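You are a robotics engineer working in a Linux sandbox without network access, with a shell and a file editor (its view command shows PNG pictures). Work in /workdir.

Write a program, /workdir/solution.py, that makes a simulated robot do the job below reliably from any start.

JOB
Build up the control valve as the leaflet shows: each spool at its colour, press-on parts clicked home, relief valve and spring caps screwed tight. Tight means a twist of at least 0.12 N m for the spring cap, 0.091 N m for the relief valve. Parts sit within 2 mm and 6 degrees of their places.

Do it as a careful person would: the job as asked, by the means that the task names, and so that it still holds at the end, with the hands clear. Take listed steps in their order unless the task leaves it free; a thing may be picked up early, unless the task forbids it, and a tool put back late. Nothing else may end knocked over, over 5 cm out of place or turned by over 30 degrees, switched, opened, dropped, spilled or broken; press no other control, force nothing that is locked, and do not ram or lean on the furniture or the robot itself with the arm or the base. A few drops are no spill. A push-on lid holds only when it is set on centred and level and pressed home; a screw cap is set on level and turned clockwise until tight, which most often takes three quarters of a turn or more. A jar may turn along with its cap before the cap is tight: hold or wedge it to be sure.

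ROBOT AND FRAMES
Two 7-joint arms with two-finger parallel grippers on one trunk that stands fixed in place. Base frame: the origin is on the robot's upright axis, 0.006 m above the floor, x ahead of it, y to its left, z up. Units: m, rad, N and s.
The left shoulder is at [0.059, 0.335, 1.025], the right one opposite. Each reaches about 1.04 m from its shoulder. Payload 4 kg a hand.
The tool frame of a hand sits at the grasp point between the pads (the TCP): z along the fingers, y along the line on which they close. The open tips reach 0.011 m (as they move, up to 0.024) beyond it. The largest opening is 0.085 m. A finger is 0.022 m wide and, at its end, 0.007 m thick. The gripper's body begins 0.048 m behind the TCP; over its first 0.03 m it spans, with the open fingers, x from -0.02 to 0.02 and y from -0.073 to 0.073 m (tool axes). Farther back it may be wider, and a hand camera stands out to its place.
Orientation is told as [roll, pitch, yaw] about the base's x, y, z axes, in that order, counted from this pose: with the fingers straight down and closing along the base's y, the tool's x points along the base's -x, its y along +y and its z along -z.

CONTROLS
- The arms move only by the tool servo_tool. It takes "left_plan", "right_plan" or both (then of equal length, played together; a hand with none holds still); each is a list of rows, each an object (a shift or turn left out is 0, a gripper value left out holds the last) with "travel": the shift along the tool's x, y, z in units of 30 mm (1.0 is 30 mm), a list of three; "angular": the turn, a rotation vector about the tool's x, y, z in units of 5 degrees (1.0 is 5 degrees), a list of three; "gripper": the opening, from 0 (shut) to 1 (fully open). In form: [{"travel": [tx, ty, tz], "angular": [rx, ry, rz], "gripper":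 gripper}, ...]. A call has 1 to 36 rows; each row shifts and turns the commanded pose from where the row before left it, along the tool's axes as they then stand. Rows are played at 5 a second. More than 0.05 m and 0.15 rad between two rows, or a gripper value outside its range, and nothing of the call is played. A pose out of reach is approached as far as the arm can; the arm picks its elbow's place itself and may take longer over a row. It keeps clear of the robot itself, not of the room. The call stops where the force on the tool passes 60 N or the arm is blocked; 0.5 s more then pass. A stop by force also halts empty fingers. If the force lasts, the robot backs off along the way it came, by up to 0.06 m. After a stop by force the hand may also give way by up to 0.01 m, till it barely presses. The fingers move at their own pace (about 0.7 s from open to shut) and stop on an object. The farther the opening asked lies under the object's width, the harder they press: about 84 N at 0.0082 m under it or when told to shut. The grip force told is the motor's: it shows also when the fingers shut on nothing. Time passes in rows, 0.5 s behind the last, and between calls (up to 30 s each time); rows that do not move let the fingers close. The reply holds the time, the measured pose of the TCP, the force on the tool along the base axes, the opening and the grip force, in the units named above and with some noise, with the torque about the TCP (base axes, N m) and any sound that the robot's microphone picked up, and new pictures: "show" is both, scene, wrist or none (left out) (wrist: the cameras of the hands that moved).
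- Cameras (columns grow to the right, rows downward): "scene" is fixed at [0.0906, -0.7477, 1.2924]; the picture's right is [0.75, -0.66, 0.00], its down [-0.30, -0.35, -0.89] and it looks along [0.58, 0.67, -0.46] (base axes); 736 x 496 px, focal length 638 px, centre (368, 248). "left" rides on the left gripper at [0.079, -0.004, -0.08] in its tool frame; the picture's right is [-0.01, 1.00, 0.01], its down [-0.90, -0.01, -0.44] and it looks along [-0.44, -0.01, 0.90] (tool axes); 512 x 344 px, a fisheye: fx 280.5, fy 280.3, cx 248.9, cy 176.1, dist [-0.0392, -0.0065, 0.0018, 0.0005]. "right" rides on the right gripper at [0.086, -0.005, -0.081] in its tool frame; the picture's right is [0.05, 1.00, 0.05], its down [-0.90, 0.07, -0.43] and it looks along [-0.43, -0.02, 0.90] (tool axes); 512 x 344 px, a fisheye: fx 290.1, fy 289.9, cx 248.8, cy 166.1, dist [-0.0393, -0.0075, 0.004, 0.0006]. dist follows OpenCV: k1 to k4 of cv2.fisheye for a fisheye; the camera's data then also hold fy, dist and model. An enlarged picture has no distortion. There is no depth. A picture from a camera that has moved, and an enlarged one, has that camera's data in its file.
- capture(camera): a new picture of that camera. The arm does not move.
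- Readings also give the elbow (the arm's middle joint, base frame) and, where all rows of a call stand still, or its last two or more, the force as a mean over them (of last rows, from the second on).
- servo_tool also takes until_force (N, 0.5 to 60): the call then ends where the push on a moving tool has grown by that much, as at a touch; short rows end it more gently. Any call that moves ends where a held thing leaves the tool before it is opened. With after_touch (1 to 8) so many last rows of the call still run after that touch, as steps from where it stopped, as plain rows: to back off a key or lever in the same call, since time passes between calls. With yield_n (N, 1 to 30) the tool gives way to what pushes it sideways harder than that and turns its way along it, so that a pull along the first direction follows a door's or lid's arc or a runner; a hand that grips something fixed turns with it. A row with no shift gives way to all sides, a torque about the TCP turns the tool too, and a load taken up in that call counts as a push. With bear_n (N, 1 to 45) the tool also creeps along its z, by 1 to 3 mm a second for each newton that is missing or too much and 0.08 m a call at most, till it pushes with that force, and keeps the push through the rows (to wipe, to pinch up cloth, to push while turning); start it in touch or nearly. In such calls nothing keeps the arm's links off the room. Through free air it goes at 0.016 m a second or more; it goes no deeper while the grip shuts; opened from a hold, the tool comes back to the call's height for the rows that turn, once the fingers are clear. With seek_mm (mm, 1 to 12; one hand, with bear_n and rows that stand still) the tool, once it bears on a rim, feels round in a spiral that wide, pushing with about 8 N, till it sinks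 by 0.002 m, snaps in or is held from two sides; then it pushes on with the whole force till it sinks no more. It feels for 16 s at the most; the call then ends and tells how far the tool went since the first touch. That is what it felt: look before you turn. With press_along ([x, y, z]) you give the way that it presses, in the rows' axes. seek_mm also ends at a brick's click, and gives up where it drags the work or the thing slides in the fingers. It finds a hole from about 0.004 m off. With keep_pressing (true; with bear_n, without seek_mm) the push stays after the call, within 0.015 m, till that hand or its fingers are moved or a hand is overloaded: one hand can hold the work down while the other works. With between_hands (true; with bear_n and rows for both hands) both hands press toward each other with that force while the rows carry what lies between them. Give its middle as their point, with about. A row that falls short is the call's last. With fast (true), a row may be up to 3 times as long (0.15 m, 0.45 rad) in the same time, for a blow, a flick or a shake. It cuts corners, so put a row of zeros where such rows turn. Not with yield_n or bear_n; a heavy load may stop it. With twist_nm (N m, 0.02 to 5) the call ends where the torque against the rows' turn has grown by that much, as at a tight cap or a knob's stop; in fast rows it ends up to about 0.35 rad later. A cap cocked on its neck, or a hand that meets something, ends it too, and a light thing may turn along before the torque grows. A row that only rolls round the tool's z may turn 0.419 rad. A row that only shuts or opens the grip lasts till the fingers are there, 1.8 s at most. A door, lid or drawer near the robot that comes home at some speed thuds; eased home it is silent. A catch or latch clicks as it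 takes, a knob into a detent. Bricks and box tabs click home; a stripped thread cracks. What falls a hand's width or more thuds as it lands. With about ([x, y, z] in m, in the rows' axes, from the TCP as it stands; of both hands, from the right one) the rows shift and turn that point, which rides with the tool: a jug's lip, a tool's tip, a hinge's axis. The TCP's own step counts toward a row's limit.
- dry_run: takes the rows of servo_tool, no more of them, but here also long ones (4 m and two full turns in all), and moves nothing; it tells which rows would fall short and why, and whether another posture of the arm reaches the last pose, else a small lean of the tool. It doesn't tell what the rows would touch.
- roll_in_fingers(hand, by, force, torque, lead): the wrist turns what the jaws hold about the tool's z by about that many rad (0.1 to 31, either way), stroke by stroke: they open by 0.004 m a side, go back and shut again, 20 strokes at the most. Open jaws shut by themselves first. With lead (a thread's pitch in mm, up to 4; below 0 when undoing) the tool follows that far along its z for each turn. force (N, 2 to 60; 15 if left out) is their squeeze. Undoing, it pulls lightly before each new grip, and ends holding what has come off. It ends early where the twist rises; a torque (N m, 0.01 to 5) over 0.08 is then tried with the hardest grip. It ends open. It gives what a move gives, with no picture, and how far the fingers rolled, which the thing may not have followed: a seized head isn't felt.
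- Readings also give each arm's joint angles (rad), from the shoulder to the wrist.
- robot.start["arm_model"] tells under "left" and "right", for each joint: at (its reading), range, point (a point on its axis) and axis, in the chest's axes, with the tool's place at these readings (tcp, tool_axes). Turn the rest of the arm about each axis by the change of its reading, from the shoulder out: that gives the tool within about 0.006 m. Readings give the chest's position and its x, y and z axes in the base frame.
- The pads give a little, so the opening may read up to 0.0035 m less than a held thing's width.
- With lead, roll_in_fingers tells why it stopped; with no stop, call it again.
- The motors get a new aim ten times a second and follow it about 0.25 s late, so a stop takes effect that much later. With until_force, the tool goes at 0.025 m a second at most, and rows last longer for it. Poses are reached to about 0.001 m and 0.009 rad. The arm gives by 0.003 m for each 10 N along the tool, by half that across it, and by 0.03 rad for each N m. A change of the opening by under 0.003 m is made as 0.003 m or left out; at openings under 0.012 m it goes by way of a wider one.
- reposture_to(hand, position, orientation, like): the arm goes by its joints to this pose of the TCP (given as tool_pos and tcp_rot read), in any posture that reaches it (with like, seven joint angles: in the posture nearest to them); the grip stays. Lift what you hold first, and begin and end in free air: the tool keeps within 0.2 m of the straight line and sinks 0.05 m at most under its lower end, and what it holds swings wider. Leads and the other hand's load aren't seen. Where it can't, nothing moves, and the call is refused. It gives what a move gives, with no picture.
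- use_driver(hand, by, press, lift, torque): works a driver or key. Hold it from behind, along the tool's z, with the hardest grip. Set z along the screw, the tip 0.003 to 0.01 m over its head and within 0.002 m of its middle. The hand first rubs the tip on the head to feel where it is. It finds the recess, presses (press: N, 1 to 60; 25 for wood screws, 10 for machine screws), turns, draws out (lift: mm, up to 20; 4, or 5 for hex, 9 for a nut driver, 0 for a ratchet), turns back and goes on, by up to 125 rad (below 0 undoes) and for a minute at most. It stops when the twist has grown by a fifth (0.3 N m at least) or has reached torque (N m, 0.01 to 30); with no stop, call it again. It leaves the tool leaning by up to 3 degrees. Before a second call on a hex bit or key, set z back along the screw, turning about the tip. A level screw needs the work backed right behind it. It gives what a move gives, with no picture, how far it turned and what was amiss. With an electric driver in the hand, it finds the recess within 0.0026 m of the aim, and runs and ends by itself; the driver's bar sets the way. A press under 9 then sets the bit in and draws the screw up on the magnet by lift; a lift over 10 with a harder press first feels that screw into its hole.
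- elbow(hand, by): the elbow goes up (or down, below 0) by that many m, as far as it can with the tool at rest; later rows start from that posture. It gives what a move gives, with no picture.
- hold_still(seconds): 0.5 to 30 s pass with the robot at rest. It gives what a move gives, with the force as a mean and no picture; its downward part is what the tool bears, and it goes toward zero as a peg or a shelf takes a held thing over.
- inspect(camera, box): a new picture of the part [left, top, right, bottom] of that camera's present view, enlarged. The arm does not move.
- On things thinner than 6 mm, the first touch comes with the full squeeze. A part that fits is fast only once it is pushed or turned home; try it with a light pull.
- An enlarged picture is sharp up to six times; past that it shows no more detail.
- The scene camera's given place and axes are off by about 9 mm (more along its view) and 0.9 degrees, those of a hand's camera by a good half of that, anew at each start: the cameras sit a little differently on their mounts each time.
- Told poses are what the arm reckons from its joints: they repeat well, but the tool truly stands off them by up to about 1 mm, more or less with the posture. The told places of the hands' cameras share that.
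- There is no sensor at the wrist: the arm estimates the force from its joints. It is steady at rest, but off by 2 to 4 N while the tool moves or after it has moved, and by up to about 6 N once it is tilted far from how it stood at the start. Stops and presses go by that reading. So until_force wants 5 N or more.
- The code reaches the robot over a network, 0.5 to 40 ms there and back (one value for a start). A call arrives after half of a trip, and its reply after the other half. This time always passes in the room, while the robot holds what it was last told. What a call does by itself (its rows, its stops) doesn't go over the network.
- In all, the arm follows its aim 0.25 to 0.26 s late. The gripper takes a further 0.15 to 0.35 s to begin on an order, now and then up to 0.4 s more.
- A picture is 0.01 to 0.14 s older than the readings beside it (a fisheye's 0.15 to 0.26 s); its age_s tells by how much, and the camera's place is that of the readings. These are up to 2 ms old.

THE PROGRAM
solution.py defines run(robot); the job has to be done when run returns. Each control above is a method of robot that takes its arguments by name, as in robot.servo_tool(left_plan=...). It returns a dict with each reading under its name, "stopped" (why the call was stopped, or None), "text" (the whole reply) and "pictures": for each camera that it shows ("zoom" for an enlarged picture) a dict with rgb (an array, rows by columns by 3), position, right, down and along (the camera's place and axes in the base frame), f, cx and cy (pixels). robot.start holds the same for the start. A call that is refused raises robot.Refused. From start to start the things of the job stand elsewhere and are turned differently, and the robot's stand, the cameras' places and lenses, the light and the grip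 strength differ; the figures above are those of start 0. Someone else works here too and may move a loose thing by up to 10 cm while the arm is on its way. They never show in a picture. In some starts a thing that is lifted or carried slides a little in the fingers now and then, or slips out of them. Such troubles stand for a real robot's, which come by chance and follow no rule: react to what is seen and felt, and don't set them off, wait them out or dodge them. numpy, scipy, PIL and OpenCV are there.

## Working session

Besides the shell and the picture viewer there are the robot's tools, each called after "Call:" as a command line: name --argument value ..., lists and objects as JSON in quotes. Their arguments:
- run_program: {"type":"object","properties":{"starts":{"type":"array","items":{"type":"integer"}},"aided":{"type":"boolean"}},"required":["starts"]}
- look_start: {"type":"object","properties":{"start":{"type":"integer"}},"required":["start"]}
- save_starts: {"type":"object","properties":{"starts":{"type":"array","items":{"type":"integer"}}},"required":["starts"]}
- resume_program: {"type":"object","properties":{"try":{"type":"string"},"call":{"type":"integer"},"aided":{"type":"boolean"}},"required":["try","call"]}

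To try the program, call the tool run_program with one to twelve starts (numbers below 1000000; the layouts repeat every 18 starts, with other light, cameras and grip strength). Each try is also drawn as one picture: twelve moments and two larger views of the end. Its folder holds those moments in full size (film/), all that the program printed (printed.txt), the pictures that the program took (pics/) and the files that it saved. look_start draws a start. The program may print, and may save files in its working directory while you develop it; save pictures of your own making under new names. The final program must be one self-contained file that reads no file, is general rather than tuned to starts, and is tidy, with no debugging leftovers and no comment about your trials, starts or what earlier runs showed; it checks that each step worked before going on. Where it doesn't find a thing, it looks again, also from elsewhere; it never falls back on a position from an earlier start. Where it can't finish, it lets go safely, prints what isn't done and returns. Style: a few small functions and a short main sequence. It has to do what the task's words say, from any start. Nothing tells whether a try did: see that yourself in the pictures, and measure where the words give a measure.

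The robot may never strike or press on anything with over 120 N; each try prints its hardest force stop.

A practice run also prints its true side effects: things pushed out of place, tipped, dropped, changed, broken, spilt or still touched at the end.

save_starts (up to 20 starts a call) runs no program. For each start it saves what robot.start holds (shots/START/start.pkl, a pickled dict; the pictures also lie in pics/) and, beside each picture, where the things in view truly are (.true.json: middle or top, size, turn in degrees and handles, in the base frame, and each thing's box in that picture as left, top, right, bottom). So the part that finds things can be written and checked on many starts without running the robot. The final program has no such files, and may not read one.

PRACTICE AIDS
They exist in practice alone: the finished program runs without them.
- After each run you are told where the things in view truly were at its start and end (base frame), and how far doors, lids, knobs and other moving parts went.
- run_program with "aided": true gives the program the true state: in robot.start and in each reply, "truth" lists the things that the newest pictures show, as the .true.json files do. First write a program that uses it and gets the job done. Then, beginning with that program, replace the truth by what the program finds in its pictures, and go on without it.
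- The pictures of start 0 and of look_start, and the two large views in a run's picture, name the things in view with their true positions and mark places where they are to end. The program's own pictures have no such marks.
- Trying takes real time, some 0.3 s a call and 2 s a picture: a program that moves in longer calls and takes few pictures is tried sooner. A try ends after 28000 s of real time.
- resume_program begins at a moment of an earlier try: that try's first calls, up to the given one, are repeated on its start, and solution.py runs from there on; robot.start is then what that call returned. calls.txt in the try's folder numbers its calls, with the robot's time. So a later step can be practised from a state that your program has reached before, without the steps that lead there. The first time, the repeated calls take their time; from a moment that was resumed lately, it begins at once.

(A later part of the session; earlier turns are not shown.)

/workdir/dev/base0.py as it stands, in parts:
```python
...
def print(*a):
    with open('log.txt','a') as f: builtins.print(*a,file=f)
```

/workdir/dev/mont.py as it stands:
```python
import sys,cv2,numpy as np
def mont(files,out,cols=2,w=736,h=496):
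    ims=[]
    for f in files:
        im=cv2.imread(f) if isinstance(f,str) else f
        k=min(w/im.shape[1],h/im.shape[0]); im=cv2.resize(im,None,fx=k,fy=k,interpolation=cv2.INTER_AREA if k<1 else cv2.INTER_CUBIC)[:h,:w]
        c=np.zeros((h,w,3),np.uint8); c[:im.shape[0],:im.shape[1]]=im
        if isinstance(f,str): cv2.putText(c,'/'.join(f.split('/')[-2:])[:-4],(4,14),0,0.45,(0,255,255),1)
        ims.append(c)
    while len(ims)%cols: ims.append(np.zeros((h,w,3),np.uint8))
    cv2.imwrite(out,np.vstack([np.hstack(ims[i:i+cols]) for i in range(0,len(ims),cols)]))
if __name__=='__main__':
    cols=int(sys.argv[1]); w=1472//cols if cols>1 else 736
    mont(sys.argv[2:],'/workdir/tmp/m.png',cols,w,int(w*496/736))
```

View /workdir/tmp/m.png

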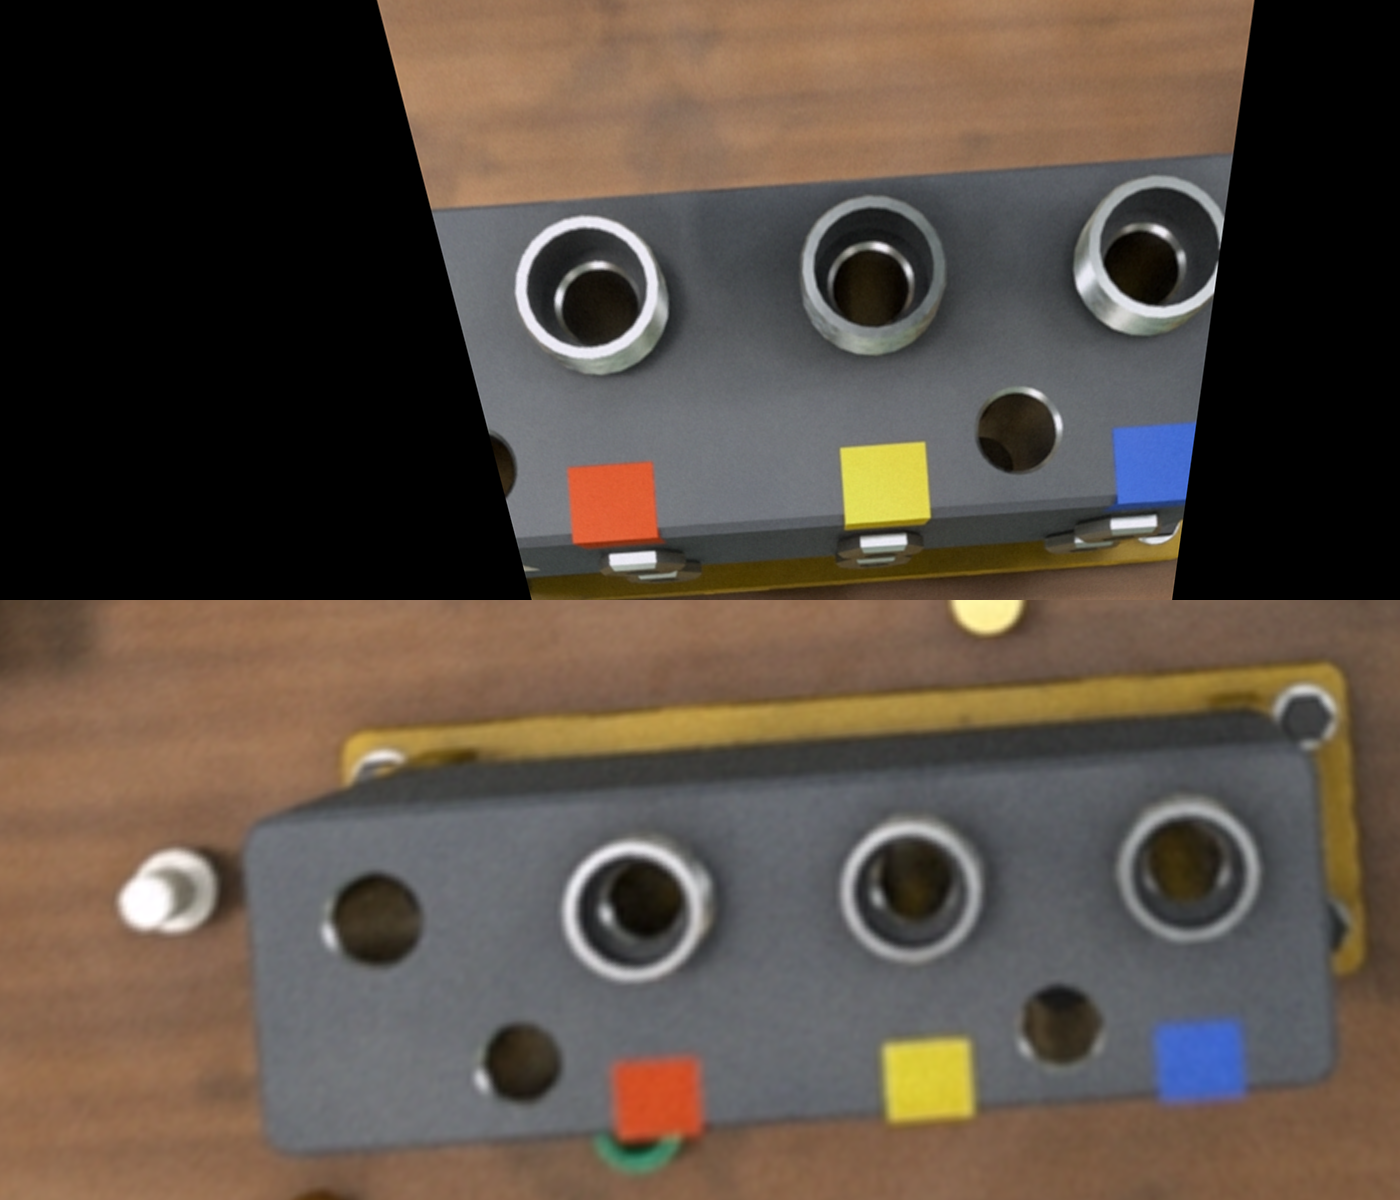

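Call:
run_program --starts '[1,3,4,5,7,9]'

```text
start 1: the program ran to its end; ended at 32 s after 20 calls; force stops 0; side effects: none; picture: runs/007_start1/film.png
truly, at the start (base frame, m): red-collared spool middle [0.724, 0.217, 0.811], turned -120.0 degrees; centring spring middle [0.49, -0.144, 0.755], turned 109.0 degrees; yellow-collared spool middle [0.736, 0.12, 0.811], turned -62.0 degrees; centring spring middle [0.589, -0.249, 0.755], turned -27.0 degrees; blue-collared spool middle [0.73, 0.169, 0.811], turned -82.0 degrees; centring spring middle [0.473, 0.187, 0.755], turned -22.0 degrees; port plug middle [0.634, 0.154, 0.754], turned 27.0 degrees; port plug middle [0.622, 0.108, 0.754], turned 4.0 degrees; relief valve middle [0.742, 0.071, 0.815], turned 14.0 degrees; tamper cap middle [0.52, -0.386, 0.752], turned 173.0 degrees; spool seal middle [0.56, -0.166, 0.747], turned -125.0 degrees; spool seal middle [0.592, -0.473, 0.747], turned -34.0 degrees; spool seal middle [0.537, -0.067, 0.747], turned 4.0 degrees; spring retainer middle [0.544, -0.125, 0.748], turned -100.0 degrees; spring retainer middle [0.57, 0.057, 0.748], turned -138.0 degrees; spring retainer middle [0.484, 0.003, 0.748], turned 103.0 degrees
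truly, at the end (base frame, m): red-collared spool middle [0.724, 0.217, 0.811], turned -120.0 degrees; centring spring middle [0.49, -0.144, 0.755], turned 109.0 degrees; yellow-collared spool middle [0.736, 0.12, 0.811], turned -62.0 degrees; centring spring middle [0.589, -0.249, 0.755], turned -27.0 degrees; blue-collared spool middle [0.73, 0.169, 0.811], turned -82.0 degrees; centring spring middle [0.473, 0.187, 0.755], turned -22.0 degrees; port plug middle [0.634, 0.154, 0.754], turned 27.0 degrees; port plug middle [0.622, 0.108, 0.754], turned 4.0 degrees; relief valve middle [0.742, 0.071, 0.815], turned 14.0 degrees; tamper cap middle [0.52, -0.386, 0.752], turned 173.0 degrees; spool seal middle [0.56, -0.166, 0.747], turned -125.0 degrees; spool seal middle [0.592, -0.473, 0.747], turned -34.0 degrees; spool seal middle [0.537, -0.067, 0.747], turned 4.0 degrees; spring retainer middle [0.544, -0.125, 0.748], turned -100.0 degrees; spring retainer middle [0.57, 0.057, 0.748], turned -138.0 degrees; spring retainer middle [0.484, 0.003, 0.748], turned 103.0 degrees

start 3: the program ran to its end; ended at 36 s after 20 calls; force stops 0; side effects: none; picture: runs/007_start3/film.png
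truly, at the start (base frame, m): red-collared spool middle [0.733, 0.252, 0.821], turned 69.0 degrees; centring spring middle [0.637, 0.116, 0.763], turned 59.0 degrees; yellow-collared spool middle [0.758, 0.153, 0.821], turned -116.0 degrees; centring spring middle [0.536, -0.006, 0.763], turned 34.0 degrees; blue-collared spool middle [0.745, 0.202, 0.821], turned 150.0 degrees; centring spring middle [0.544, -0.418, 0.763], turned -175.0 degrees; port plug middle [0.543, -0.216, 0.761], turned -70.0 degrees; port plug middle [0.553, -0.081, 0.761], turned 37.0 degrees; relief valve middle [0.771, 0.104, 0.825], turned -35.0 degrees; tamper cap middle [0.558, -0.281, 0.76], turned 114.0 degrees; spool seal middle [0.75, -0.073, 0.755], turned 128.0 degrees; spool seal middle [0.567, 0.196, 0.755], turned 60.0 degrees; spring retainer middle [0.527, -0.158, 0.756], turned 130.0 degrees; spring retainer middle [0.502, 0.26, 0.756], turned 29.0 degrees; spring retainer middle [0.733, -0.204, 0.756], turned -62.0 degrees; spring cap middle [0.737, -0.27, 0.781], turned -135.0 degrees
truly, at the end (base frame, m): red-collared spool middle [0.733, 0.252, 0.821], turned 69.0 degrees; centring spring middle [0.637, 0.116, 0.763], turned 59.0 degrees; yellow-collared spool middle [0.758, 0.153, 0.821], turned -116.0 degrees; centring spring middle [0.536, -0.006, 0.763], turned 34.0 degrees; blue-collared spool middle [0.745, 0.202, 0.821], turned 150.0 degrees; centring spring middle [0.544, -0.418, 0.763], turned -175.0 degrees; port plug middle [0.543, -0.216, 0.761], turned -70.0 degrees; port plug middle [0.553, -0.081, 0.761], turned 37.0 degrees; relief valve middle [0.771, 0.104, 0.825], turned -35.0 degrees; tamper cap middle [0.558, -0.281, 0.76], turned 114.0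 degrees; spool seal middle [0.75, -0.073, 0.755], turned 128.0 degrees; spool seal middle [0.567, 0.196, 0.755], turned 60.0 degrees; spring retainer middle [0.527, -0.158, 0.756], turned 130.0 degrees; spring retainer middle [0.502, 0.26, 0.756], turned 29.0 degrees; spring retainer middle [0.733, -0.204, 0.756], turned -62.0 degrees; spring cap middle [0.737, -0.27, 0.781], turned -135.0 degrees

start 4: the program ran to its end; ended at 33 s after 20 calls; force stops 0; side effects: none; picture: runs/007_start4/film.png
truly, at the start (base frame, m): red-collared spool middle [0.669, 0.227, 0.808], turned 7.0 degrees; centring spring middle [0.562, 0.417, 0.746], turned 116.0 degrees; yellow-collared spool middle [0.673, 0.335, 0.808], turned 116.0 degrees; centring spring middle [0.826, 0.373, 0.746], turned 51.0 degrees; blue-collared spool middle [0.671, 0.281, 0.808], turned -20.0 degrees; centring spring middle [0.586, 0.248, 0.746], turned -47.0 degrees; port plug middle [0.58, -0.187, 0.745], turned -144.0 degrees; port plug middle [0.621, -0.31, 0.745], turned 57.0 degrees; relief valve middle [0.668, 0.173, 0.812], turned -154.0 degrees; tamper cap middle [0.393, -0.281, 0.743], turned 164.0 degrees; spool seal middle [0.553, 0.345, 0.738], turned 17.0 degrees; spool seal middle [0.474, 0.092, 0.738], turned -133.0 degrees; spool seal middle [0.41, -0.086, 0.738], turned -43.0 degrees; spring retainer middle [0.669, -0.025, 0.739], turned 174.0 degrees; spring retainer middle [0.467, -0.035, 0.739], turned 68.0 degrees; spring retainer middle [0.396, -0.322, 0.739], turned -61.0 degrees
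truly, at the end (base frame, m): red-collared spool middle [0.669, 0.227, 0.808], turned 7.0 degrees; centring spring middle [0.562, 0.417, 0.746], turned 116.0 degrees; yellow-collared spool middle [0.673, 0.335, 0.808], turned 116.0 degrees; centring spring middle [0.826, 0.373, 0.746], turned 51.0 degrees; blue-collared spool middle [0.671, 0.281, 0.808], turned -20.0 degrees; centring spring middle [0.586, 0.248, 0.746], turned -47.0 degrees; port plug middle [0.621, -0.31, 0.745], turned 57.0 degrees; relief valve middle [0.668, 0.173, 0.812], turned -154.0 degrees; tamper cap middle [0.393, -0.281, 0.743], turned 164.0 degrees; spool seal middle [0.553, 0.345, 0.738], turned 17.0 degrees; spool seal middle [0.474, 0.092, 0.738], turned -133.0 degrees; spool seal middle [0.41, -0.086, 0.738], turned -43.0 degrees; spring retainer middle [0.669, -0.025, 0.739], turned 174.0 degrees; spring retainer middle [0.467, -0.035, 0.739], turned 68.0 degrees; spring retainer middle [0.396, -0.322, 0.739], turned -61.0 degrees; spring cap middle [0.704, -0.218, 0.752], turned 82.0 degrees

start 5: the program ran to its end; ended at 29 s after 20 calls; force stops 0; side effects: none; picture: runs/007_start5/film.png
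truly, at the start (base frame, m): blue-collared spool middle [0.65, 0.54, 0.819], turned 30.0 degrees; centring spring middle [0.543, 0.458, 0.762], turned -91.0 degrees; yellow-collared spool middle [0.658, 0.491, 0.819], turned 167.0 degrees; centring spring middle [0.613, -0.156, 0.762], turned -160.0 degrees; red-collared spool middle [0.667, 0.441, 0.819], turned -113.0 degrees; centring spring middle [0.606, -0.237, 0.762], turned 62.0 degrees; port plug middle [0.565, 0.17, 0.761], turned 41.0 degrees; port plug middle [0.558, -0.191, 0.761], turned 9.0 degrees; relief valve middle [0.675, 0.392, 0.823], turned 137.0 degrees; tamper cap middle [0.753, 0.18, 0.759], turned 92.0 degrees; spool seal middle [0.572, -0.085, 0.754], turned -89.0 degrees; spool seal middle [0.69, 0.187, 0.754], turned -87.0 degrees; spool seal middle [0.422, 0.361, 0.754], turned 83.0 degrees; spring retainer middle [0.515, -0.069, 0.755], turned -87.0 degrees; spring retainer middle [0.693, 0.309, 0.755], turned 30.0 degrees; spring retainer middle [0.723, -0.251, 0.755], turned -38.0 degrees
truly, at the end (base frame, m): blue-collared spool middle [0.65, 0.54, 0.819], turned 30.0 degrees; centring spring middle [0.543, 0.458, 0.762], turned -91.0 degrees; yellow-collared spool middle [0.658, 0.491, 0.819], turned 167.0 degrees; centring spring middle [0.613, -0.156, 0.762], turned -160.0 degrees; red-collared spool middle [0.667, 0.441, 0.819], turned -113.0 degrees; centring spring middle [0.606, -0.237, 0.762], turned 62.0 degrees; port plug middle [0.565, 0.17, 0.761], turned 41.0 degrees; port plug middle [0.558, -0.191, 0.761], turned 9.0 degrees; relief valve middle [0.675, 0.392, 0.823], turned 137.0 degrees; tamper cap middle [0.753, 0.18, 0.759], turned 92.0 degrees; spool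 seal middle [0.572, -0.085, 0.754], turned -89.0 degrees; spool seal middle [0.69, 0.187, 0.754], turned -87.0 degrees; spool seal middle [0.422, 0.361, 0.754], turned 83.0 degrees; spring retainer middle [0.515, -0.069, 0.755], turned -87.0 degrees; spring retainer middle [0.693, 0.309, 0.755], turned 30.0 degrees; spring retainer middle [0.723, -0.251, 0.755], turned -38.0 degrees

start 7: the program ran to its end; ended at 34 s after 20 calls; force stops 0; side effects: none; picture: runs/007_start7/film.png
truly, at the start (base frame, m): red-collared spool middle [0.652, 0.168, 0.796], turned -95.0 degrees; centring spring middle [0.567, 0.208, 0.743], turned 43.0 degrees; yellow-collared spool middle [0.635, 0.211, 0.796], turned 151.0 degrees; centring spring middle [0.456, -0.355, 0.743], turned -147.0 degrees; blue-collared spool middle [0.668, 0.124, 0.796], turned 120.0 degrees; centring spring middle [0.545, 0.306, 0.743], turned 63.0 degrees; port plug middle [0.774, 0.34, 0.741], turned -167.0 degrees; port plug middle [0.42, -0.278, 0.741], turned -180.0 degrees; relief valve middle [0.685, 0.08, 0.8], turned -78.0 degrees; tamper cap middle [0.393, -0.027, 0.74], turned -44.0 degrees; spool seal middle [0.454, -0.404, 0.735], turned -70.0 degrees; spool seal middle [0.448, 0.028, 0.735], turned 32.0 degrees; spool seal middle [0.365, -0.059, 0.735], turned 66.0 degrees; spring retainer middle [0.38, -0.195, 0.736], turned 30.0 degrees; spring retainer middle [0.643, 0.33, 0.736], turned 140.0 degrees; spring retainer middle [0.466, -0.006, 0.736], turned 143.0 degrees
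truly, at the end (base frame, m): red-collared spool middle [0.652, 0.168, 0.796], turned -95.0 degrees; centring spring middle [0.567, 0.208, 0.743], turned 43.0 degrees; yellow-collared spool middle [0.635, 0.211, 0.796], turned 151.0 degrees; centring spring middle [0.456, -0.355, 0.743], turned -147.0 degrees; blue-collared spool middle [0.668, 0.124, 0.796], turned 120.0 degrees; centring spring middle [0.545, 0.306, 0.743], turned 63.0 degrees; port plug middle [0.774, 0.34, 0.741], turned -167.0 degrees; port plug middle [0.42, -0.278, 0.741], turned -180.0 degrees; relief valve middle [0.685, 0.08, 0.8], turned -78.0 degrees; tamper cap middle [0.393, -0.027, 0.74], turned -44.0 degrees; spool seal middle [0.454, -0.404, 0.735], turned -70.0 degrees; spool seal middle [0.448, 0.028, 0.735], turned 32.0 degrees; spool seal middle [0.365, -0.059, 0.735], turned 66.0 degrees; spring retainer middle [0.38, -0.195, 0.736], turned 30.0 degrees; spring retainer middle [0.643, 0.33, 0.736], turned 140.0 degrees; spring retainer middle [0.466, -0.006, 0.736], turned 143.0 degrees

start 9: the program ran to its end; ended at 33 s after 20 calls; force stops 0; side effects: none; picture: runs/007_start9/film.png
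truly, at the start (base frame, m): blue-collared spool middle [0.706, 0.202, 0.817], turned 79.0 degrees; centring spring middle [0.65, 0.369, 0.762], turned 19.0 degrees; yellow-collared spool middle [0.708, 0.154, 0.817], turned 47.0 degrees; centring spring middle [0.547, 0.252, 0.762], turned -120.0 degrees; red-collared spool middle [0.705, 0.251, 0.817], turned -24.0 degrees; centring spring middle [0.394, -0.162, 0.762], turned -22.0 degrees; port plug middle [0.62, -0.277, 0.76], turned 158.0 degrees; port plug middle [0.48, 0.213, 0.76], turned 5.0 degrees; relief valve middle [0.709, 0.106, 0.82], turned 85.0 degrees; tamper cap middle [0.477, 0.015, 0.759], turned 87.0 degrees; spool seal middle [0.465, -0.058, 0.754], turned 171.0 degrees; spool seal middle [0.583, -0.416, 0.754], turned 133.0 degrees; spool seal middle [0.451, 0.072, 0.754], turned -31.0 degrees; spring retainer middle [0.448, 0.175, 0.755], turned -160.0 degrees; spring retainer middle [0.538, 0.108, 0.755], turned -124.0 degrees; spring retainer middle [0.539, -0.208, 0.755], turned -164.0 degrees
truly, at the end (base frame, m): blue-collared spool middle [0.706, 0.202, 0.817], turned 79.0 degrees; centring spring middle [0.65, 0.369, 0.762], turned 19.0 degrees; yellow-collared spool middle [0.708, 0.154, 0.817], turned 47.0 degrees; centring spring middle [0.547, 0.252, 0.762], turned -120.0 degrees; red-collared spool middle [0.705, 0.251, 0.817], turned -24.0 degrees; centring spring middle [0.394, -0.162, 0.762], turned -22.0 degrees; port plug middle [0.62, -0.277, 0.76], turned 158.0 degrees; port plug middle [0.48, 0.213, 0.76], turned 5.0 degrees; relief valve middle [0.709, 0.106, 0.82], turned 85.0 degrees; tamper cap middle [0.477, 0.015, 0.759], turned 87.0 degrees; spool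 seal middle [0.465, -0.058, 0.754], turned 171.0 degrees; spool seal middle [0.583, -0.416, 0.754], turned 133.0 degrees; spool seal middle [0.451, 0.072, 0.754], turned -31.0 degrees; spring retainer middle [0.448, 0.175, 0.755], turned -160.0 degrees; spring retainer middle [0.538, 0.108, 0.755], turned -124.0 degrees; spring retainer middle [0.539, -0.208, 0.755], turned -164.0 degrees
```

```bash
cd /workdir && cat > tmp/t1.py <<'EOF'
import pickle,numpy as np,cv2,glob,sys
sys.path.insert(0,'dev')
from mont import mont
def load(f): return pickle.load(open(f,'rb'))
def rect(p,z,x0,x1,y0,y1,res):
    A=np.array([p['right'],p['down'],p['along']]); K=np.array([[p['f'],0,p['cx']],[0,p['f'],p['cy']],[0,0,1]])
    H=K@A@np.c_[[0,-res,0],[-res,0,0],np.array([x1,y1,z])-p['position']]
    sz=(int(round((y1-y0)/res)),int(round((x1-x0)/res)))
    im=cv2.warpPerspective(p['rgb'],H,sz,flags=cv2.WARP_INVERSE_MAP|cv2.INTER_LINEAR)[...,::-1]
    m=cv2.warpPerspective(np.ones((490,512),np.uint8),H,sz,flags=cv2.WARP_INVERSE_MAP)
    X,Y=np.meshgrid(x1-np.arange(sz[1])*res,y1-np.arange(sz[0])*res,indexing='ij')
    d=np.hypot(X-p['position'][0],Y-p['position'][1])+10*(m==0)
    return im,d
out=[]
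for d in sorted(glob.glob('runs/007*')):
    r=[rect(load(f'{d}/v{i}.pkl'),0.74,0.3,1.0,-0.65,0.65,0.00165) for i in range(8)]
    k=np.argmin([x[1] for x in r],0); im=np.take_along_axis(np.array([x[0] for x in r]),k[None,...,None],0)[0].copy()
    for sy in (-0.33,0.33): cv2.circle(im,(int((0.65-sy)/0.00165),int(0.94/0.00165)),int(0.70/0.00165),(255,0,255),1)
    cv2.putText(im,d[9:],(5,20),0,0.6,(0,255,255),2); out.append(im)
mont(out,'tmp/m.png',2,788,424)
EOF
python3 tmp/t1.py
```

```text
(no output)
```

View /workdir/tmp/m.png

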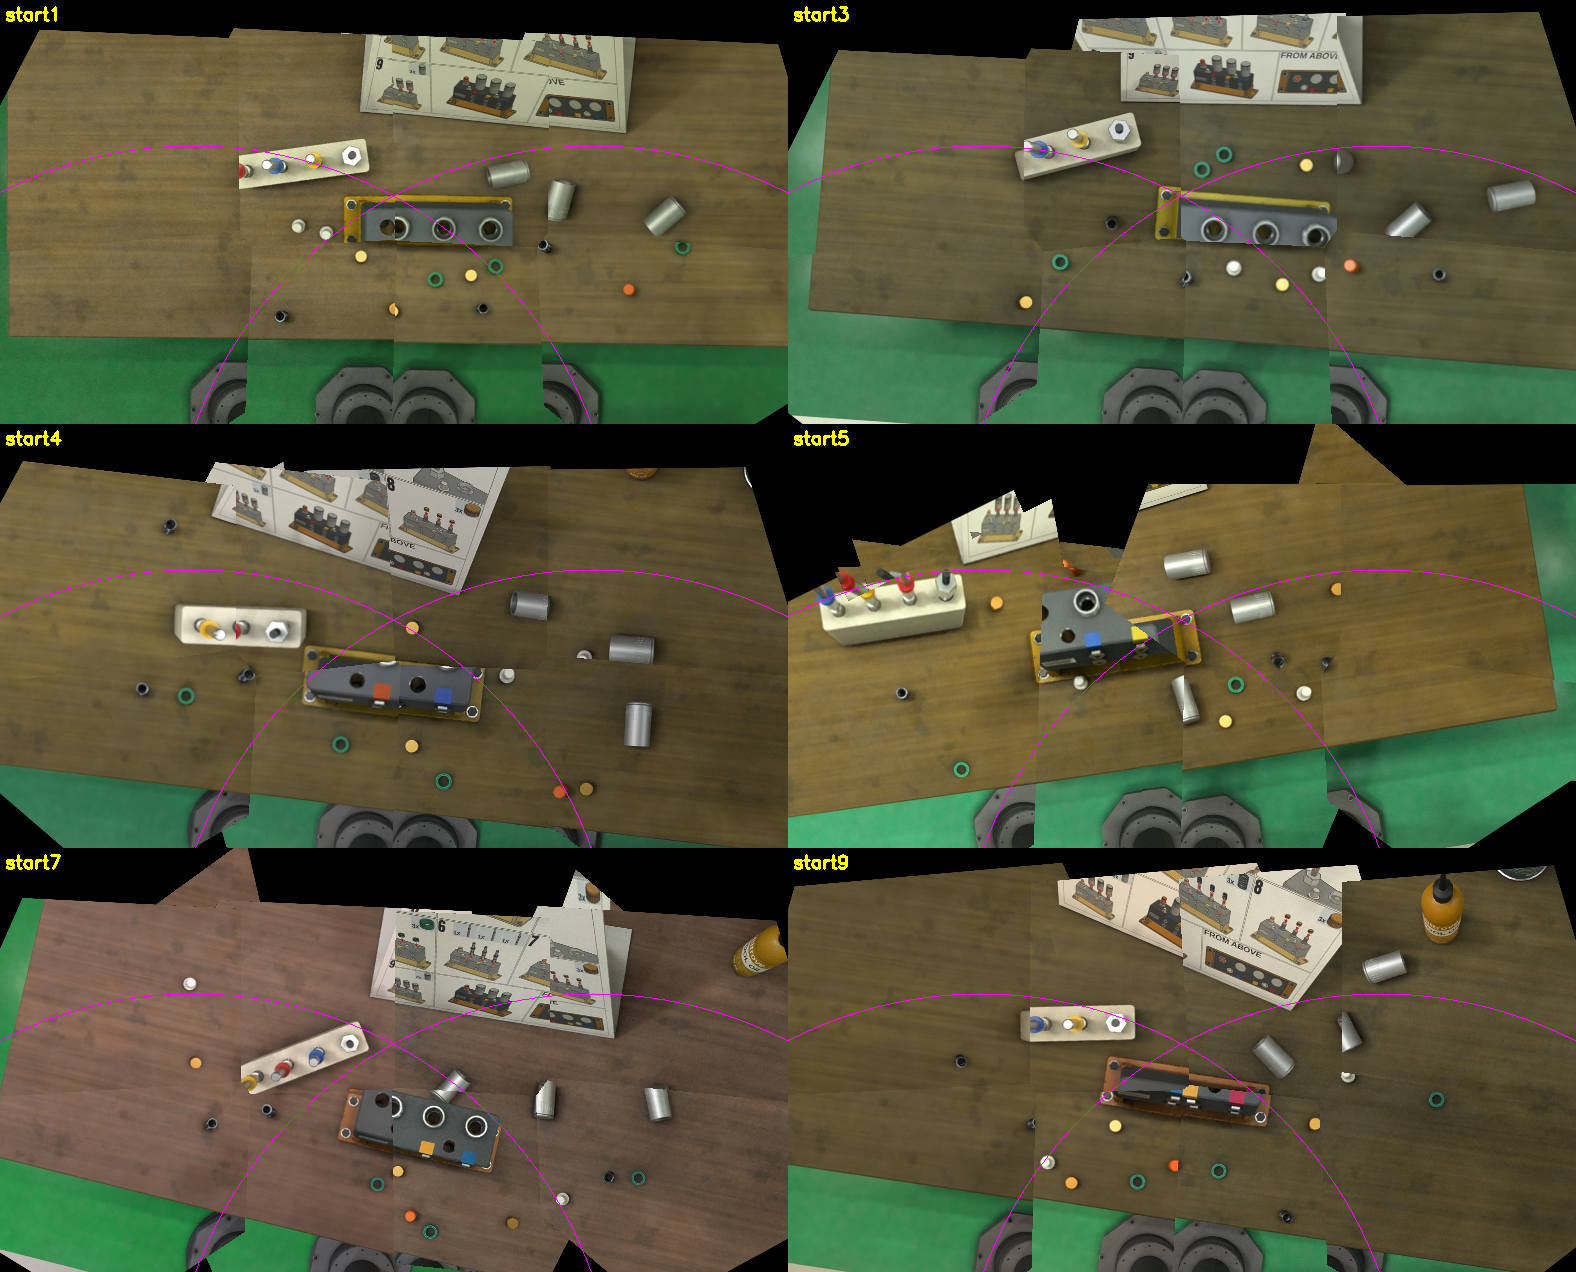

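```bash
cd /workdir && tail -12 runs/007_start5/log.txt | cut -c1-330; python3 - <<'EOF'
import pickle,numpy as np
np.set_printoptions(precision=3,suppress=True,linewidth=200)
from scipy.spatial.transform import Rotation as Rot
for s in list(range(18))+[23,22]:
    st=pickle.load(open(f'/workdir/shots/{s}/start.pkl','rb'))
    o=[]
    for h in ('left','right'):
        R=Rot.from_euler('xyz',st[h+'_tcp_rot']).as_matrix()@np.diag([-1,1,-1]); p=st['pictures'][h]
        o+=[np.array(st[h+'_joint angles']).round(1),(R.T@(p['position']-st[h+'_tool_pos'])*1000).round(),(R.T@p['along']).round(2)[:2]]
    print(s,*o,st['chest position'][2])
EOF
```

```text
[view] t=24.6 p=[0.5601 0.4402 1.0487] rot=[0.0, 0.007, 0.599] F=[ 1.1 -0.6  0. ] T=[0.06 0.15 0.  ] w=0.0851 gf=0.2 stop=None []
[ 0.414  0.815  1.473  1.215 -0.826  1.751 -2.911]
285.9 256.5 441.1
[view] t=27.4 p=[0.5624 0.0799 1.0496] rot=[0.004, 0.0, 0.004] F=[ 1.9  0.6 -1.1] T=[-0.11  0.25  0.04] w=0.0851 gf=0.1 stop=None []
[ 0.97   0.913  1.484  0.991 -0.958  1.852 -3.063]
285.9 256.5 441.1
[view] t=28.6 p=[0.5641 0.082  1.049 ] rot=[-0.002, -0.012, 0.11] F=[ 0.3  0.1 -0.6] T=[-0.05  0.05 -0.02] w=0.0851 gf=0.0 stop=None ['left hand out of reach, approached as far as the arm can: row 2 (row 2: joint 6, 7 at its end (1 is at the shoulder); short by 0.004 m and 0.122 rad)']
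[ 0.965  1.077  1.855  1.009 -1.265  2.04  -3.06 ]
285.9 256.5 441.1
[view] t=29.3 p=[0.5634 0.0852 1.0491] rot=[-0.004, -0.011, 0.122] F=[ 1.4 -1.3 -1.1] T=[0.2  0.04 0.02] w=0.0851 gf=0.1 stop=None ['left hand out of reach, approached as far as the arm can: row 1 (row 1: joint 6, 7 at its end (1 is at the shoulder); short by 0.013 m and 0.122 rad)']
[ 0.965  1.075  1.857  1.021 -1.26   2.039 -3.061]
285.9 256.5 441.1
0 [-0.1  0.3 -0.3  1.5  0.1  1.4  2.9] [ 78.  -4. -79.] [-0.44 -0.01] [ 0.6  0.3 -0.2  1.5  0.   1.4  2.4] [ 86.  -4. -81.] [-0.43 -0.02] 1.0246
1 [-0.6  0.6 -1.3  1.5  0.6  1.5  2.4] [ 77.   1. -76.] [-0.44  0.06] [ 0.   0.3 -0.6  1.5  0.2  1.4  2.6] [ 80.  -3. -74.] [-0.42 -0.04] 1.0247
2 [ 0.5  0.5  1.   1.4 -0.4  1.5 -2.6] [ 84.   2. -77.] [-0.45  0.06] [ 0.4  0.4 -0.3  1.3  0.1  1.4  2.5] [ 77.   4. -75.] [-0.44 -0.03] 1.0248
3 [ 0.1  0.2 -0.3  1.5  0.1  1.5  2.7] [ 79.  -5. -74.] [-0.47  0.07] [-0.   0.3 -0.6  1.5  0.2  1.4  2.5] [ 82.  -2. -77.] [-0.36 -0.03] 1.0248
4 [-0.8  0.7 -1.6  1.5  0.7  1.6  2.4] [ 79.  -5. -78.] [-0.46 -0.03] [ 0.2  0.4 -0.5  1.4  0.2  1.4  2.5] [ 87.  -2. -81.] [-0.44 -0.02] 1.0249
5 [-0.3  0.4  0.5  1.3 -0.2  1.4 -2.3] [ 80.   2. -72.] [-0.43  0.04] [ 0.8  0.4 -0.   1.4  0.   1.4  2.3] [ 80.   5. -80.] [-0.48  0.02] 1.0249
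6 [ 0.1  0.1 -0.2  1.6  0.   1.4  2.8] [ 78.  -3. -76.] [-0.44 -0.07] [ 0.   0.3 -0.5  1.5  0.1  1.5  2.6] [ 83.  -2. -78.] [-0.5  -0.07] 1.0247
7 [-0.5  0.3 -0.8  1.5  0.2  1.4  2.8] [ 79.   5. -73.] [-0.49 -0.02] [ 0.2  0.4 -0.5  1.4  0.2  1.5  2.5] [ 78.   1. -75.] [-0.48 -0.04] 1.0247
8 [-0.3  0.4 -0.8  1.4  0.3  1.4  2.6] [ 77.   3. -78.] [-0.46  0.01] [-0.1  0.2 -0.7  1.4  0.2  1.6  2.6] [ 78.  -1. -78.] [-0.42 -0.03] 1.0248
9 [-0.1  0.2 -0.5  1.5  0.1  1.4  2.7] [ 75.   6. -74.] [-0.42  0.07] [-0.2  0.3 -0.8  1.4  0.2  1.5  2.5] [ 84.   6. -79.] [-0.37  0.05] 1.0247
10 [-0.6  0.7 -1.5  1.5  0.7  1.6  2.3] [ 76.   2. -74.] [-0.45 -0.03] [-0.3  0.5 -0.9  1.4  0.4  1.4  2.6] [ 78.  -2. -75.] [-0.43  0.01] 1.0247
11 [-0.5  0.5 -1.   1.4  0.4  1.5  2.6] [ 85.  -5. -79.] [-0.46  0.01] [-0.1  0.5 -0.7  1.3  0.4  1.4  2.5] [ 76.   1. -75.] [-0.39  0.04] 1.0247
12 [-0.9  0.6 -1.7  1.5  0.6  1.7  2.5] [ 82.  -2. -80.] [-0.45  0.06] [ 0.2  0.3 -0.5  1.3  0.2  1.5  2.5] [ 84.   2. -77.] [-0.45 -0.02] 1.0248
13 [-0.   0.5 -0.6  1.3  0.3  1.4  2.5] [ 83.  -3. -74.] [-0.38 -0.  ] [-0.1  0.3 -0.7  1.3  0.2  1.6  2.5] [ 84.  -3. -77.] [-0.46  0.03] 1.0248
14 [ 0.1  0.3 -0.5  1.5  0.2  1.4  2.5] [ 77.   3. -74.] [-0.44  0.03] [-0.2  0.2 -0.7  1.5  0.2  1.4  2.6] [ 87.  -2. -80.] [-0.44  0.06] 1.0248
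15 [-0.   0.3 -0.6  1.4  0.1  1.6  2.6] [ 77.   6. -75.] [-0.45  0.06] [-0.7  0.6 -1.4  1.5  0.5  1.5  2.5] [ 80.   1. -81.] [-0.39 -0.  ] 1.0248
16 [-0.   0.3 -0.6  1.5  0.1  1.5  2.6] [ 81.   7. -79.] [-0.37  0.06] [-0.1  0.3 -0.8  1.3  0.2  1.6  2.5] [ 81.  -2. -80.] [-0.5  0. ] 1.0247
17 [-0.6  0.4 -1.4  1.4  0.4  1.7  2.4] [ 80.   2. -74.] [-0.5 -0. ] [-0.2  0.5 -0.9  1.3  0.4  1.5  2.5] [ 79.  -4. -77.] [-0.46  0.05] 1.0249
23 [ 0.3  0.2  0.8  1.4 -0.1  1.6 -2.7] [ 79.   5. -77.] [-0.42  0.05] [ 0.9  0.4  0.   1.1 -0.   1.6  2.3] [ 83.   6. -79.] [-0.39  0.03] 1.0246
22 [-0.1  0.4 -0.6  1.5  0.2  1.3  2.7] [ 74.   1. -73.] [-0.44  0.03] [ 0.   0.3 -0.6  1.3  0.2  1.6  2.5] [ 83.   7. -78.] [-0.43  0.05] 1.0248
```

```bash
cd /workdir && mkdir -p src && cat > src/a_head.py <<'EOF'
"""Builds up the control valve in the leaflet's order.

The hand cameras map the bench and are calibrated on the valve body. Each part is then
looked at, picked up, measured in the fingers, fitted by feel and checked.
Lengths of parts are told in mm for a kit of size 1; the kit's true size is measured.
"""
import itertools
from dataclasses import dataclass, field

import cv2
import numpy as np
from scipy import ndimage
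from scipy.optimize import least_squares
from scipy.spatial.transform import Rotation

UP = np.array([0.0, 0.0, 1.0])
DOWN = np.diag([-1.0, 1.0, -1.0])
TURN = 2 * np.pi


class Trouble(Exception):
    """A step did not go as it should."""


def heading(angle):
    return np.array([np.cos(angle), np.sin(angle), 0.0])


def unit(v):
    return v / np.linalg.norm(v)


def wrap(angle):
    return (angle + np.pi) % TURN - np.pi


def attitude(yaw, tilt=0.0, roll=0.0):
    """Tool axes: fingers down, tilted about the closing line, rolled sideways, then turned."""
    return Rotation.from_euler("yxz", [tilt, roll, yaw]).as_matrix() @ DOWN


EOF
cat > src/b_view.py <<'EOF'
# ---------------------------------------------------------------- pictures

class View:
    """An enlarged picture of a hand camera; `mount` corrects the camera's told place."""

    def __init__(self, picture, mount):
        self.rgb = picture["rgb"]
        self.told_place = np.array(picture["position"])
        self.told_axes = np.array([picture["right"], picture["down"], picture["along"]])
        self.lens = np.array([[picture["f"], 0, picture["cx"] - 0.5],
                              [0, picture["f"], picture["cy"] - 0.5], [0, 0, 1]])
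        self.correct(mount)

    def correct(self, mount):
        self.place = self.told_place + mount[:3] @ self.told_axes
        self.matrix = self.lens @ Rotation.from_rotvec(mount[3:]).as_matrix() @ self.told_axes
        return self

    def pixels(self, points):
        seen = (points - self.place) @ self.matrix.T
        return seen[..., :2] / np.maximum(seen[..., 2:], 1e-3)

    def on_level(self, pixel, z):
        ray = np.linalg.solve(self.matrix, [pixel[0], pixel[1], 1.0])
        return self.place + ray * (z - self.place[2]) / ray[2]

    def shows(self, points, margin=0):
        """Whether the points lie in the picture, above the fingers."""
        u, v = np.moveaxis(self.pixels(points), -1, 0)
        bottom = min(self.rgb.shape[0], self.lens[1, 2] + 0.16 * self.lens[0, 0])
        return (u > margin) & (v > margin) & (u < self.rgb.shape[1] - 1 - margin) & (v < bottom - 1 - margin)

    def colours(self, points):
        at = self.pixels(points).astype(np.float32)
        flat = at.reshape(-1, at.shape[-2], 2)
        found = cv2.remap(self.rgb.astype(np.float32), flat, None, cv2.INTER_LINEAR, borderMode=cv2.BORDER_REPLICATE)
        return found.reshape(at.shape[:-1] + (3,))


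def hsv(rgb):
    """Hue in degrees, saturation 0 to 1 and value 0 to 255."""
    flat = cv2.cvtColor(np.float32(rgb).reshape(-1, 1, 3), cv2.COLOR_RGB2HSV)
    return np.moveaxis(flat.reshape(np.shape(rgb)), -1, 0)


def paints(rgb):
    """Masks of the three colours that tell the spools apart."""
    hue, saturation, value = hsv(rgb)
    vivid = (saturation > 0.4) & (value > 60)
    return {"red": vivid & ((hue > 315) | (hue < 22)), "yellow": vivid & (hue > 27) & (hue < 75),
            "blue": vivid & (hue > 183) & (hue < 255)}


def blobs(mask, least, most):
    """Middle and mask of each patch whose area lies between the bounds."""
    count, labels, stats, middles = cv2.connectedComponentsWithStats(np.uint8(mask))
    return [(middles[i], labels == i) for i in range(1, count) if least < stats[i, 4] < most]


def level_grid(xs, ys, z):
    return np.stack(np.broadcast_arrays(xs[:, None], ys[None, :], z), -1)


EOF
cat > src/c_hand.py <<'EOF'
# ---------------------------------------------------------------- arms

UPPER_ARM, FOREARM, WRIST_TO_TCP = 0.4208, 0.3143, 0.3096
REACH = 0.728
OPEN = 0.085


def tip_length(width):
    """How far the fingertips stand beyond the TCP at this opening."""
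    return np.sqrt(0.0572 ** 2 - (width / 2 - 0.0052) ** 2) - 0.0329


class Hand:
    """One arm. A pose is a place of the TCP and the angles (yaw, tilt, roll) of `attitude`."""

    def __init__(self, robot, side):
        self.robot, self.side = robot, side
        self.sign = 1 if side == "left" else -1
        self.shoulder = np.array([0.06, 0.33 * self.sign, robot.start["chest position"][2]])
        self.mount = np.zeros(6)
        self.read(robot.start)
        self.fisheye = robot.capture(camera=side)["pictures"][side]

    def read(self, reply):
        self.reply = reply
        self.place = np.array(reply[self.side + "_tool_pos"])
        turned = Rotation.from_euler("xyz", reply[self.side + "_tcp_rot"])
        self.axes = turned.as_matrix() @ DOWN
        self.force = np.array(reply[self.side + "_force"])
        self.width = reply[self.side + "_gripper_width"]
        tilt, roll, yaw = turned.as_euler("yxz")
        spin = -self.sign * reply[self.side + "_joint angles"][6]
        self.angles = np.array([self.unwound(self.place, yaw, spin), tilt, roll])
        return reply

    def unwound(self, place, yaw, spin):
        """The yaw, counted so that moving between two yaws never crosses the last joint's stop."""
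        out = place - self.shoulder
        near = np.arctan2(out[1], out[0]) + np.pi + spin
        return near + wrap(yaw - near)

    def posture(self, place, axes):
        """Stretch of the arm, bend of the wrist and angle of the last joint, with the elbow up."""
        out = place - WRIST_TO_TCP * axes[:, 2] - self.shoulder
        stretch = np.linalg.norm(out)
        droop = np.arccos(np.clip((stretch ** 2 + FOREARM ** 2 - UPPER_ARM ** 2) / (2 * stretch * FOREARM), -1, 1))
        rise = np.arcsin(out[2] / stretch) - droop
        forearm = (np.cos(rise) * unit(out * [1, 1, 0]) + np.sin(rise) * UP) @ axes
        return stretch, np.arccos(forearm[2]), np.arctan2(forearm[1], forearm[0])

    def reaches(self, place, axes):
        stretch, bend, spin = self.posture(place, axes)
        return 0.3 < stretch < REACH and 0.4 < bend < 1.95 and abs(spin) < 2.75

    def within_reach(self, place, axes):
        """The place, drawn level toward the shoulder as far as the arm's length asks."""
        out = place - WRIST_TO_TCP * axes[:, 2] - self.shoulder
        level = out * [1, 1, 0]
        excess = np.linalg.norm(level) - np.sqrt(REACH ** 2 - out[2] ** 2) + 1e-4
        return place - unit(level) * max(excess, 0)

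    def goal_angles(self, place, angles):
        spin = self.posture(place, attitude(*angles))[2]
        return np.array([self.unwound(place, angles[0], spin), *angles[1:]])

    def rows(self, way, step=0.04):
        """Rows that lead through the poses of `way`."""
        place, angles, axes, rows = self.place, self.angles, self.axes, []
        for goal, goal_angles in way:
            shift, swing = goal - place, goal_angles - angles
            count = int(max(np.linalg.norm(shift) / step, np.abs(swing).sum() / 0.14)) + 1
            for i in range(1, count + 1):
                after = attitude(*(angles + swing * i / count))
                turn = Rotation.from_matrix(axes.T @ after).as_rotvec(degrees=True)
                rows.append({"travel": list(shift @ axes / count / 0.03), "angular": list(turn / 5)})
                axes = after
            place, angles = goal, goal_angles
        return rows

    def play(self, rows, **options):
        for first in range(0, len(rows), 36):
            self.read(self.robot.servo_tool(**{self.side + "_plan": rows[first:first + 36]}, **options))
            if self.reply["stopped"]:
                break
        return self.reply

    def follow(self, way, step=0.04, width=None):
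        """Moves through free air."""
        rows = self.rows(way, step)
        if width is not None:
            rows[0]["gripper"] = min(width / OPEN, 1.0)
        self.play(rows)
        if self.reply["stopped"] or np.linalg.norm(self.place - way[-1][0]) > 0.015:
            raise Trouble(f"the {self.side} arm did not get where it should")

    def go(self, place, angles=None, **options):
        self.follow([(place, self.goal_angles(place, self.angles if angles is None else angles))], **options)

    def grip(self, width):
        self.play([{"gripper": float(np.clip(width / OPEN, 0, 1))}])

    def picture(self, middle, half):
        """An enlarged picture round `middle`; both are told as tangents of the camera's view."""
        lens = self.fisheye
        matrix = np.array([[lens["f"], 0, lens["cx"]], [0, lens["fy"], lens["cy"]], [0, 0, 1]])
        ends = np.array([[[middle[0] - half, middle[1]], [middle[0] + half, middle[1]]]], float)
        (left, v0), (right, v1) = cv2.fisheye.distortPoints(ends, matrix, np.array(lens["dist"], float))[0]
        height, width = lens["rgb"].shape[:2]
        row = np.clip((v0 + v1) / 2, 8, height - 8)
        box = [max(left, 0), row - 8, min(right, width), row + 8]
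        reply = self.robot.inspect(camera=self.side, box=[int(round(edge)) for edge in box])
        return View(reply["pictures"]["zoom"], self.mount)


EOF
cat > src/d_valve.py <<'EOF'
# ---------------------------------------------------------------- the valve body

BORES = np.array([[0, 58.0, 0], [0, 0, 0], [0, -58.0, 0]])
MARKS = BORES + [-34.5, 0, 0]
PORTS = np.array([[-33.5, 87.0, 0], [-33.5, -29.0, 0]])
RELIEF_PORT = np.array([0, 116.0, 0])
LANDMARKS = np.vstack([MARKS, PORTS, RELIEF_PORT])
HOLE_RADII = (9.1, 9.1, 10.2)
MARK_HALF = 9.0


@dataclass
class Body:
    """The top face: origin at the middle bore, x away from the marks, y toward the relief port."""
    origin: np.ndarray
    yaw: float
    mm: float
    colours: tuple = ()

    def at(self, local):
        return self.origin + self.mm * Rotation.from_euler("z", self.yaw).apply(
            np.reshape(local, (-1, 3))).reshape(np.shape(local))


def body_likeness(view, body):
    """How much darker the holes are than the grey paint round them."""
    ring = np.array([heading(a) for a in np.arange(8) * TURN / 8])
    holes = LANDMARKS[3:, None]
    if not view.shows(body.at(LANDMARKS)).all():
        return 0.0
    inside = np.median(view.colours(body.at(holes + 4 * ring))[..., 2], 1)
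    around = np.median(view.colours(body.at(holes + 15 * ring)), 1)
    if hsv(around)[1].max() > 0.33:
        return 0.0
    return np.min(1 - inside / (around[:, 2] + 1))


def spot_body(views, z=0.84):
    """A first guess of the body, from its three colour marks in a row."""
    grid = level_grid(np.arange(0.3, 0.9, 0.001), np.arange(-0.45, 0.45, 0.001), z)
    guesses = []
    for view in views:
        shown = view.shows(grid)
        patches = [[(name, grid[int(round(v)), int(round(u))]) for (u, v), _ in
                    blobs(ndimage.binary_opening(mask & shown, iterations=2), 80, 700)]
                   for name, mask in paints(view.colours(grid)).items()]
        for (first, a), (second, b) in itertools.permutations(sum(patches, []), 2):
            for i, j in ((0, 1), (1, 2), (0, 2)):
                mm = np.linalg.norm(a - b) / (BORES[i, 1] - BORES[j, 1])
                if first != second and 0.00085 < mm < 0.0012:
                    body = Body(np.zeros(3), np.arctan2(b[0] - a[0], a[1] - b[1]), mm)
                    body.origin = a - body.at(MARKS[i] - [8, 0, 0])
                    guesses.append((body_likeness(view, body), body))
    likeness, body = max(guesses, key=lambda guess: guess[0], default=(0, None))
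    return body if likeness > 0.4 else None


EOF
cat > dev/lib.py <<'EOF'
import glob,pickle,sys,os,json,time
sys.path.insert(0,'/workdir/dev')
from mont import mont
exec(compile(''.join(open(f).read() for f in sorted(glob.glob('/workdir/src/*.py'))),'sol','exec'))
np.set_printoptions(precision=4, suppress=True, linewidth=200)
def load(f): return pickle.load(open(f,'rb'))
def lv(f,m=None): return View(load(f),np.zeros(6) if m is None else m)
EOF
cat > tmp/t2.py <<'EOF'
exec(open('/workdir/dev/lib.py').read())
for d in sorted(glob.glob('runs/00[67]*')):
    print(d)
    for i in (1,2,5,6):
        v=lv(f'{d}/v{i}.pkl'); t=time.time()
        b=spot_body([v]); 
        if b: print('  ',i,b.origin,round(b.yaw,3),round(b.mm*1000,3),round(body_likeness(v,b),2),round(time.time()-t,2))
EOF
python3 tmp/t2.py
```

```text
runs/006_start0
   2 [ 0.6655 -0.0846  0.84  ] 0.076 0.908 0.7 0.07
   5 [ 0.6516 -0.0831  0.84  ] 0.074 0.934 0.8 0.07
runs/006_start13
   1 [ 0.5702 -0.1178  0.84  ] 0.048 1.087 0.82 0.08
runs/007_start1
   1 [ 0.65  -0.086  0.84 ] 0.0 0.966 0.92 0.06
   2 [ 0.6499 -0.0856  0.84  ] -0.027 0.974 0.8 0.06
   5 [ 0.656 -0.084  0.84 ] 0.0 0.966 0.88 0.06
   6 [ 0.6494 -0.0805  0.84  ] 0.0 0.974 0.69 0.07
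runs/007_start3
   2 [ 0.6417 -0.1245  0.84  ] -0.033 1.052 0.55 0.06
runs/007_start4
   1 [ 0.5866 -0.0211  0.84  ] -0.107 1.127 0.87 0.09
   2 [ 0.5754 -0.0312  0.84  ] -0.045 1.139 0.81 0.07
   5 [ 0.5772 -0.0339  0.84  ] -0.126 1.095 0.79 0.06
   6 [ 0.5807 -0.0315  0.84  ] -0.118 1.094 0.68 0.06
runs/007_start5
   5 [0.6526 0.0797 0.84  ] 0.147 1.002 0.88 0.06
   6 [0.6525 0.0779 0.84  ] 0.137 1.009 0.85 0.06
runs/007_start7
   1 [ 0.5366 -0.0688  0.84  ] -0.236 0.887 0.73 0.06
   2 [ 0.5454 -0.0743  0.84  ] -0.194 0.896 0.78 0.06
   5 [ 0.5334 -0.0645  0.84  ] -0.25 0.907 0.75 0.07
   6 [ 0.5466 -0.0651  0.84  ] -0.217 0.883 0.69 0.06
runs/007_start9
   1 [ 0.6118 -0.0346  0.84  ] -0.157 0.995 0.81 0.08
   2 [ 0.5988 -0.0284  0.84  ] -0.105 0.988 0.77 0.07
   5 [ 0.6083 -0.037   0.84  ] -0.165 0.996 0.77 0.07
   6 [ 0.6018 -0.0406  0.84  ] -0.157 0.995 0.58 0.06
```

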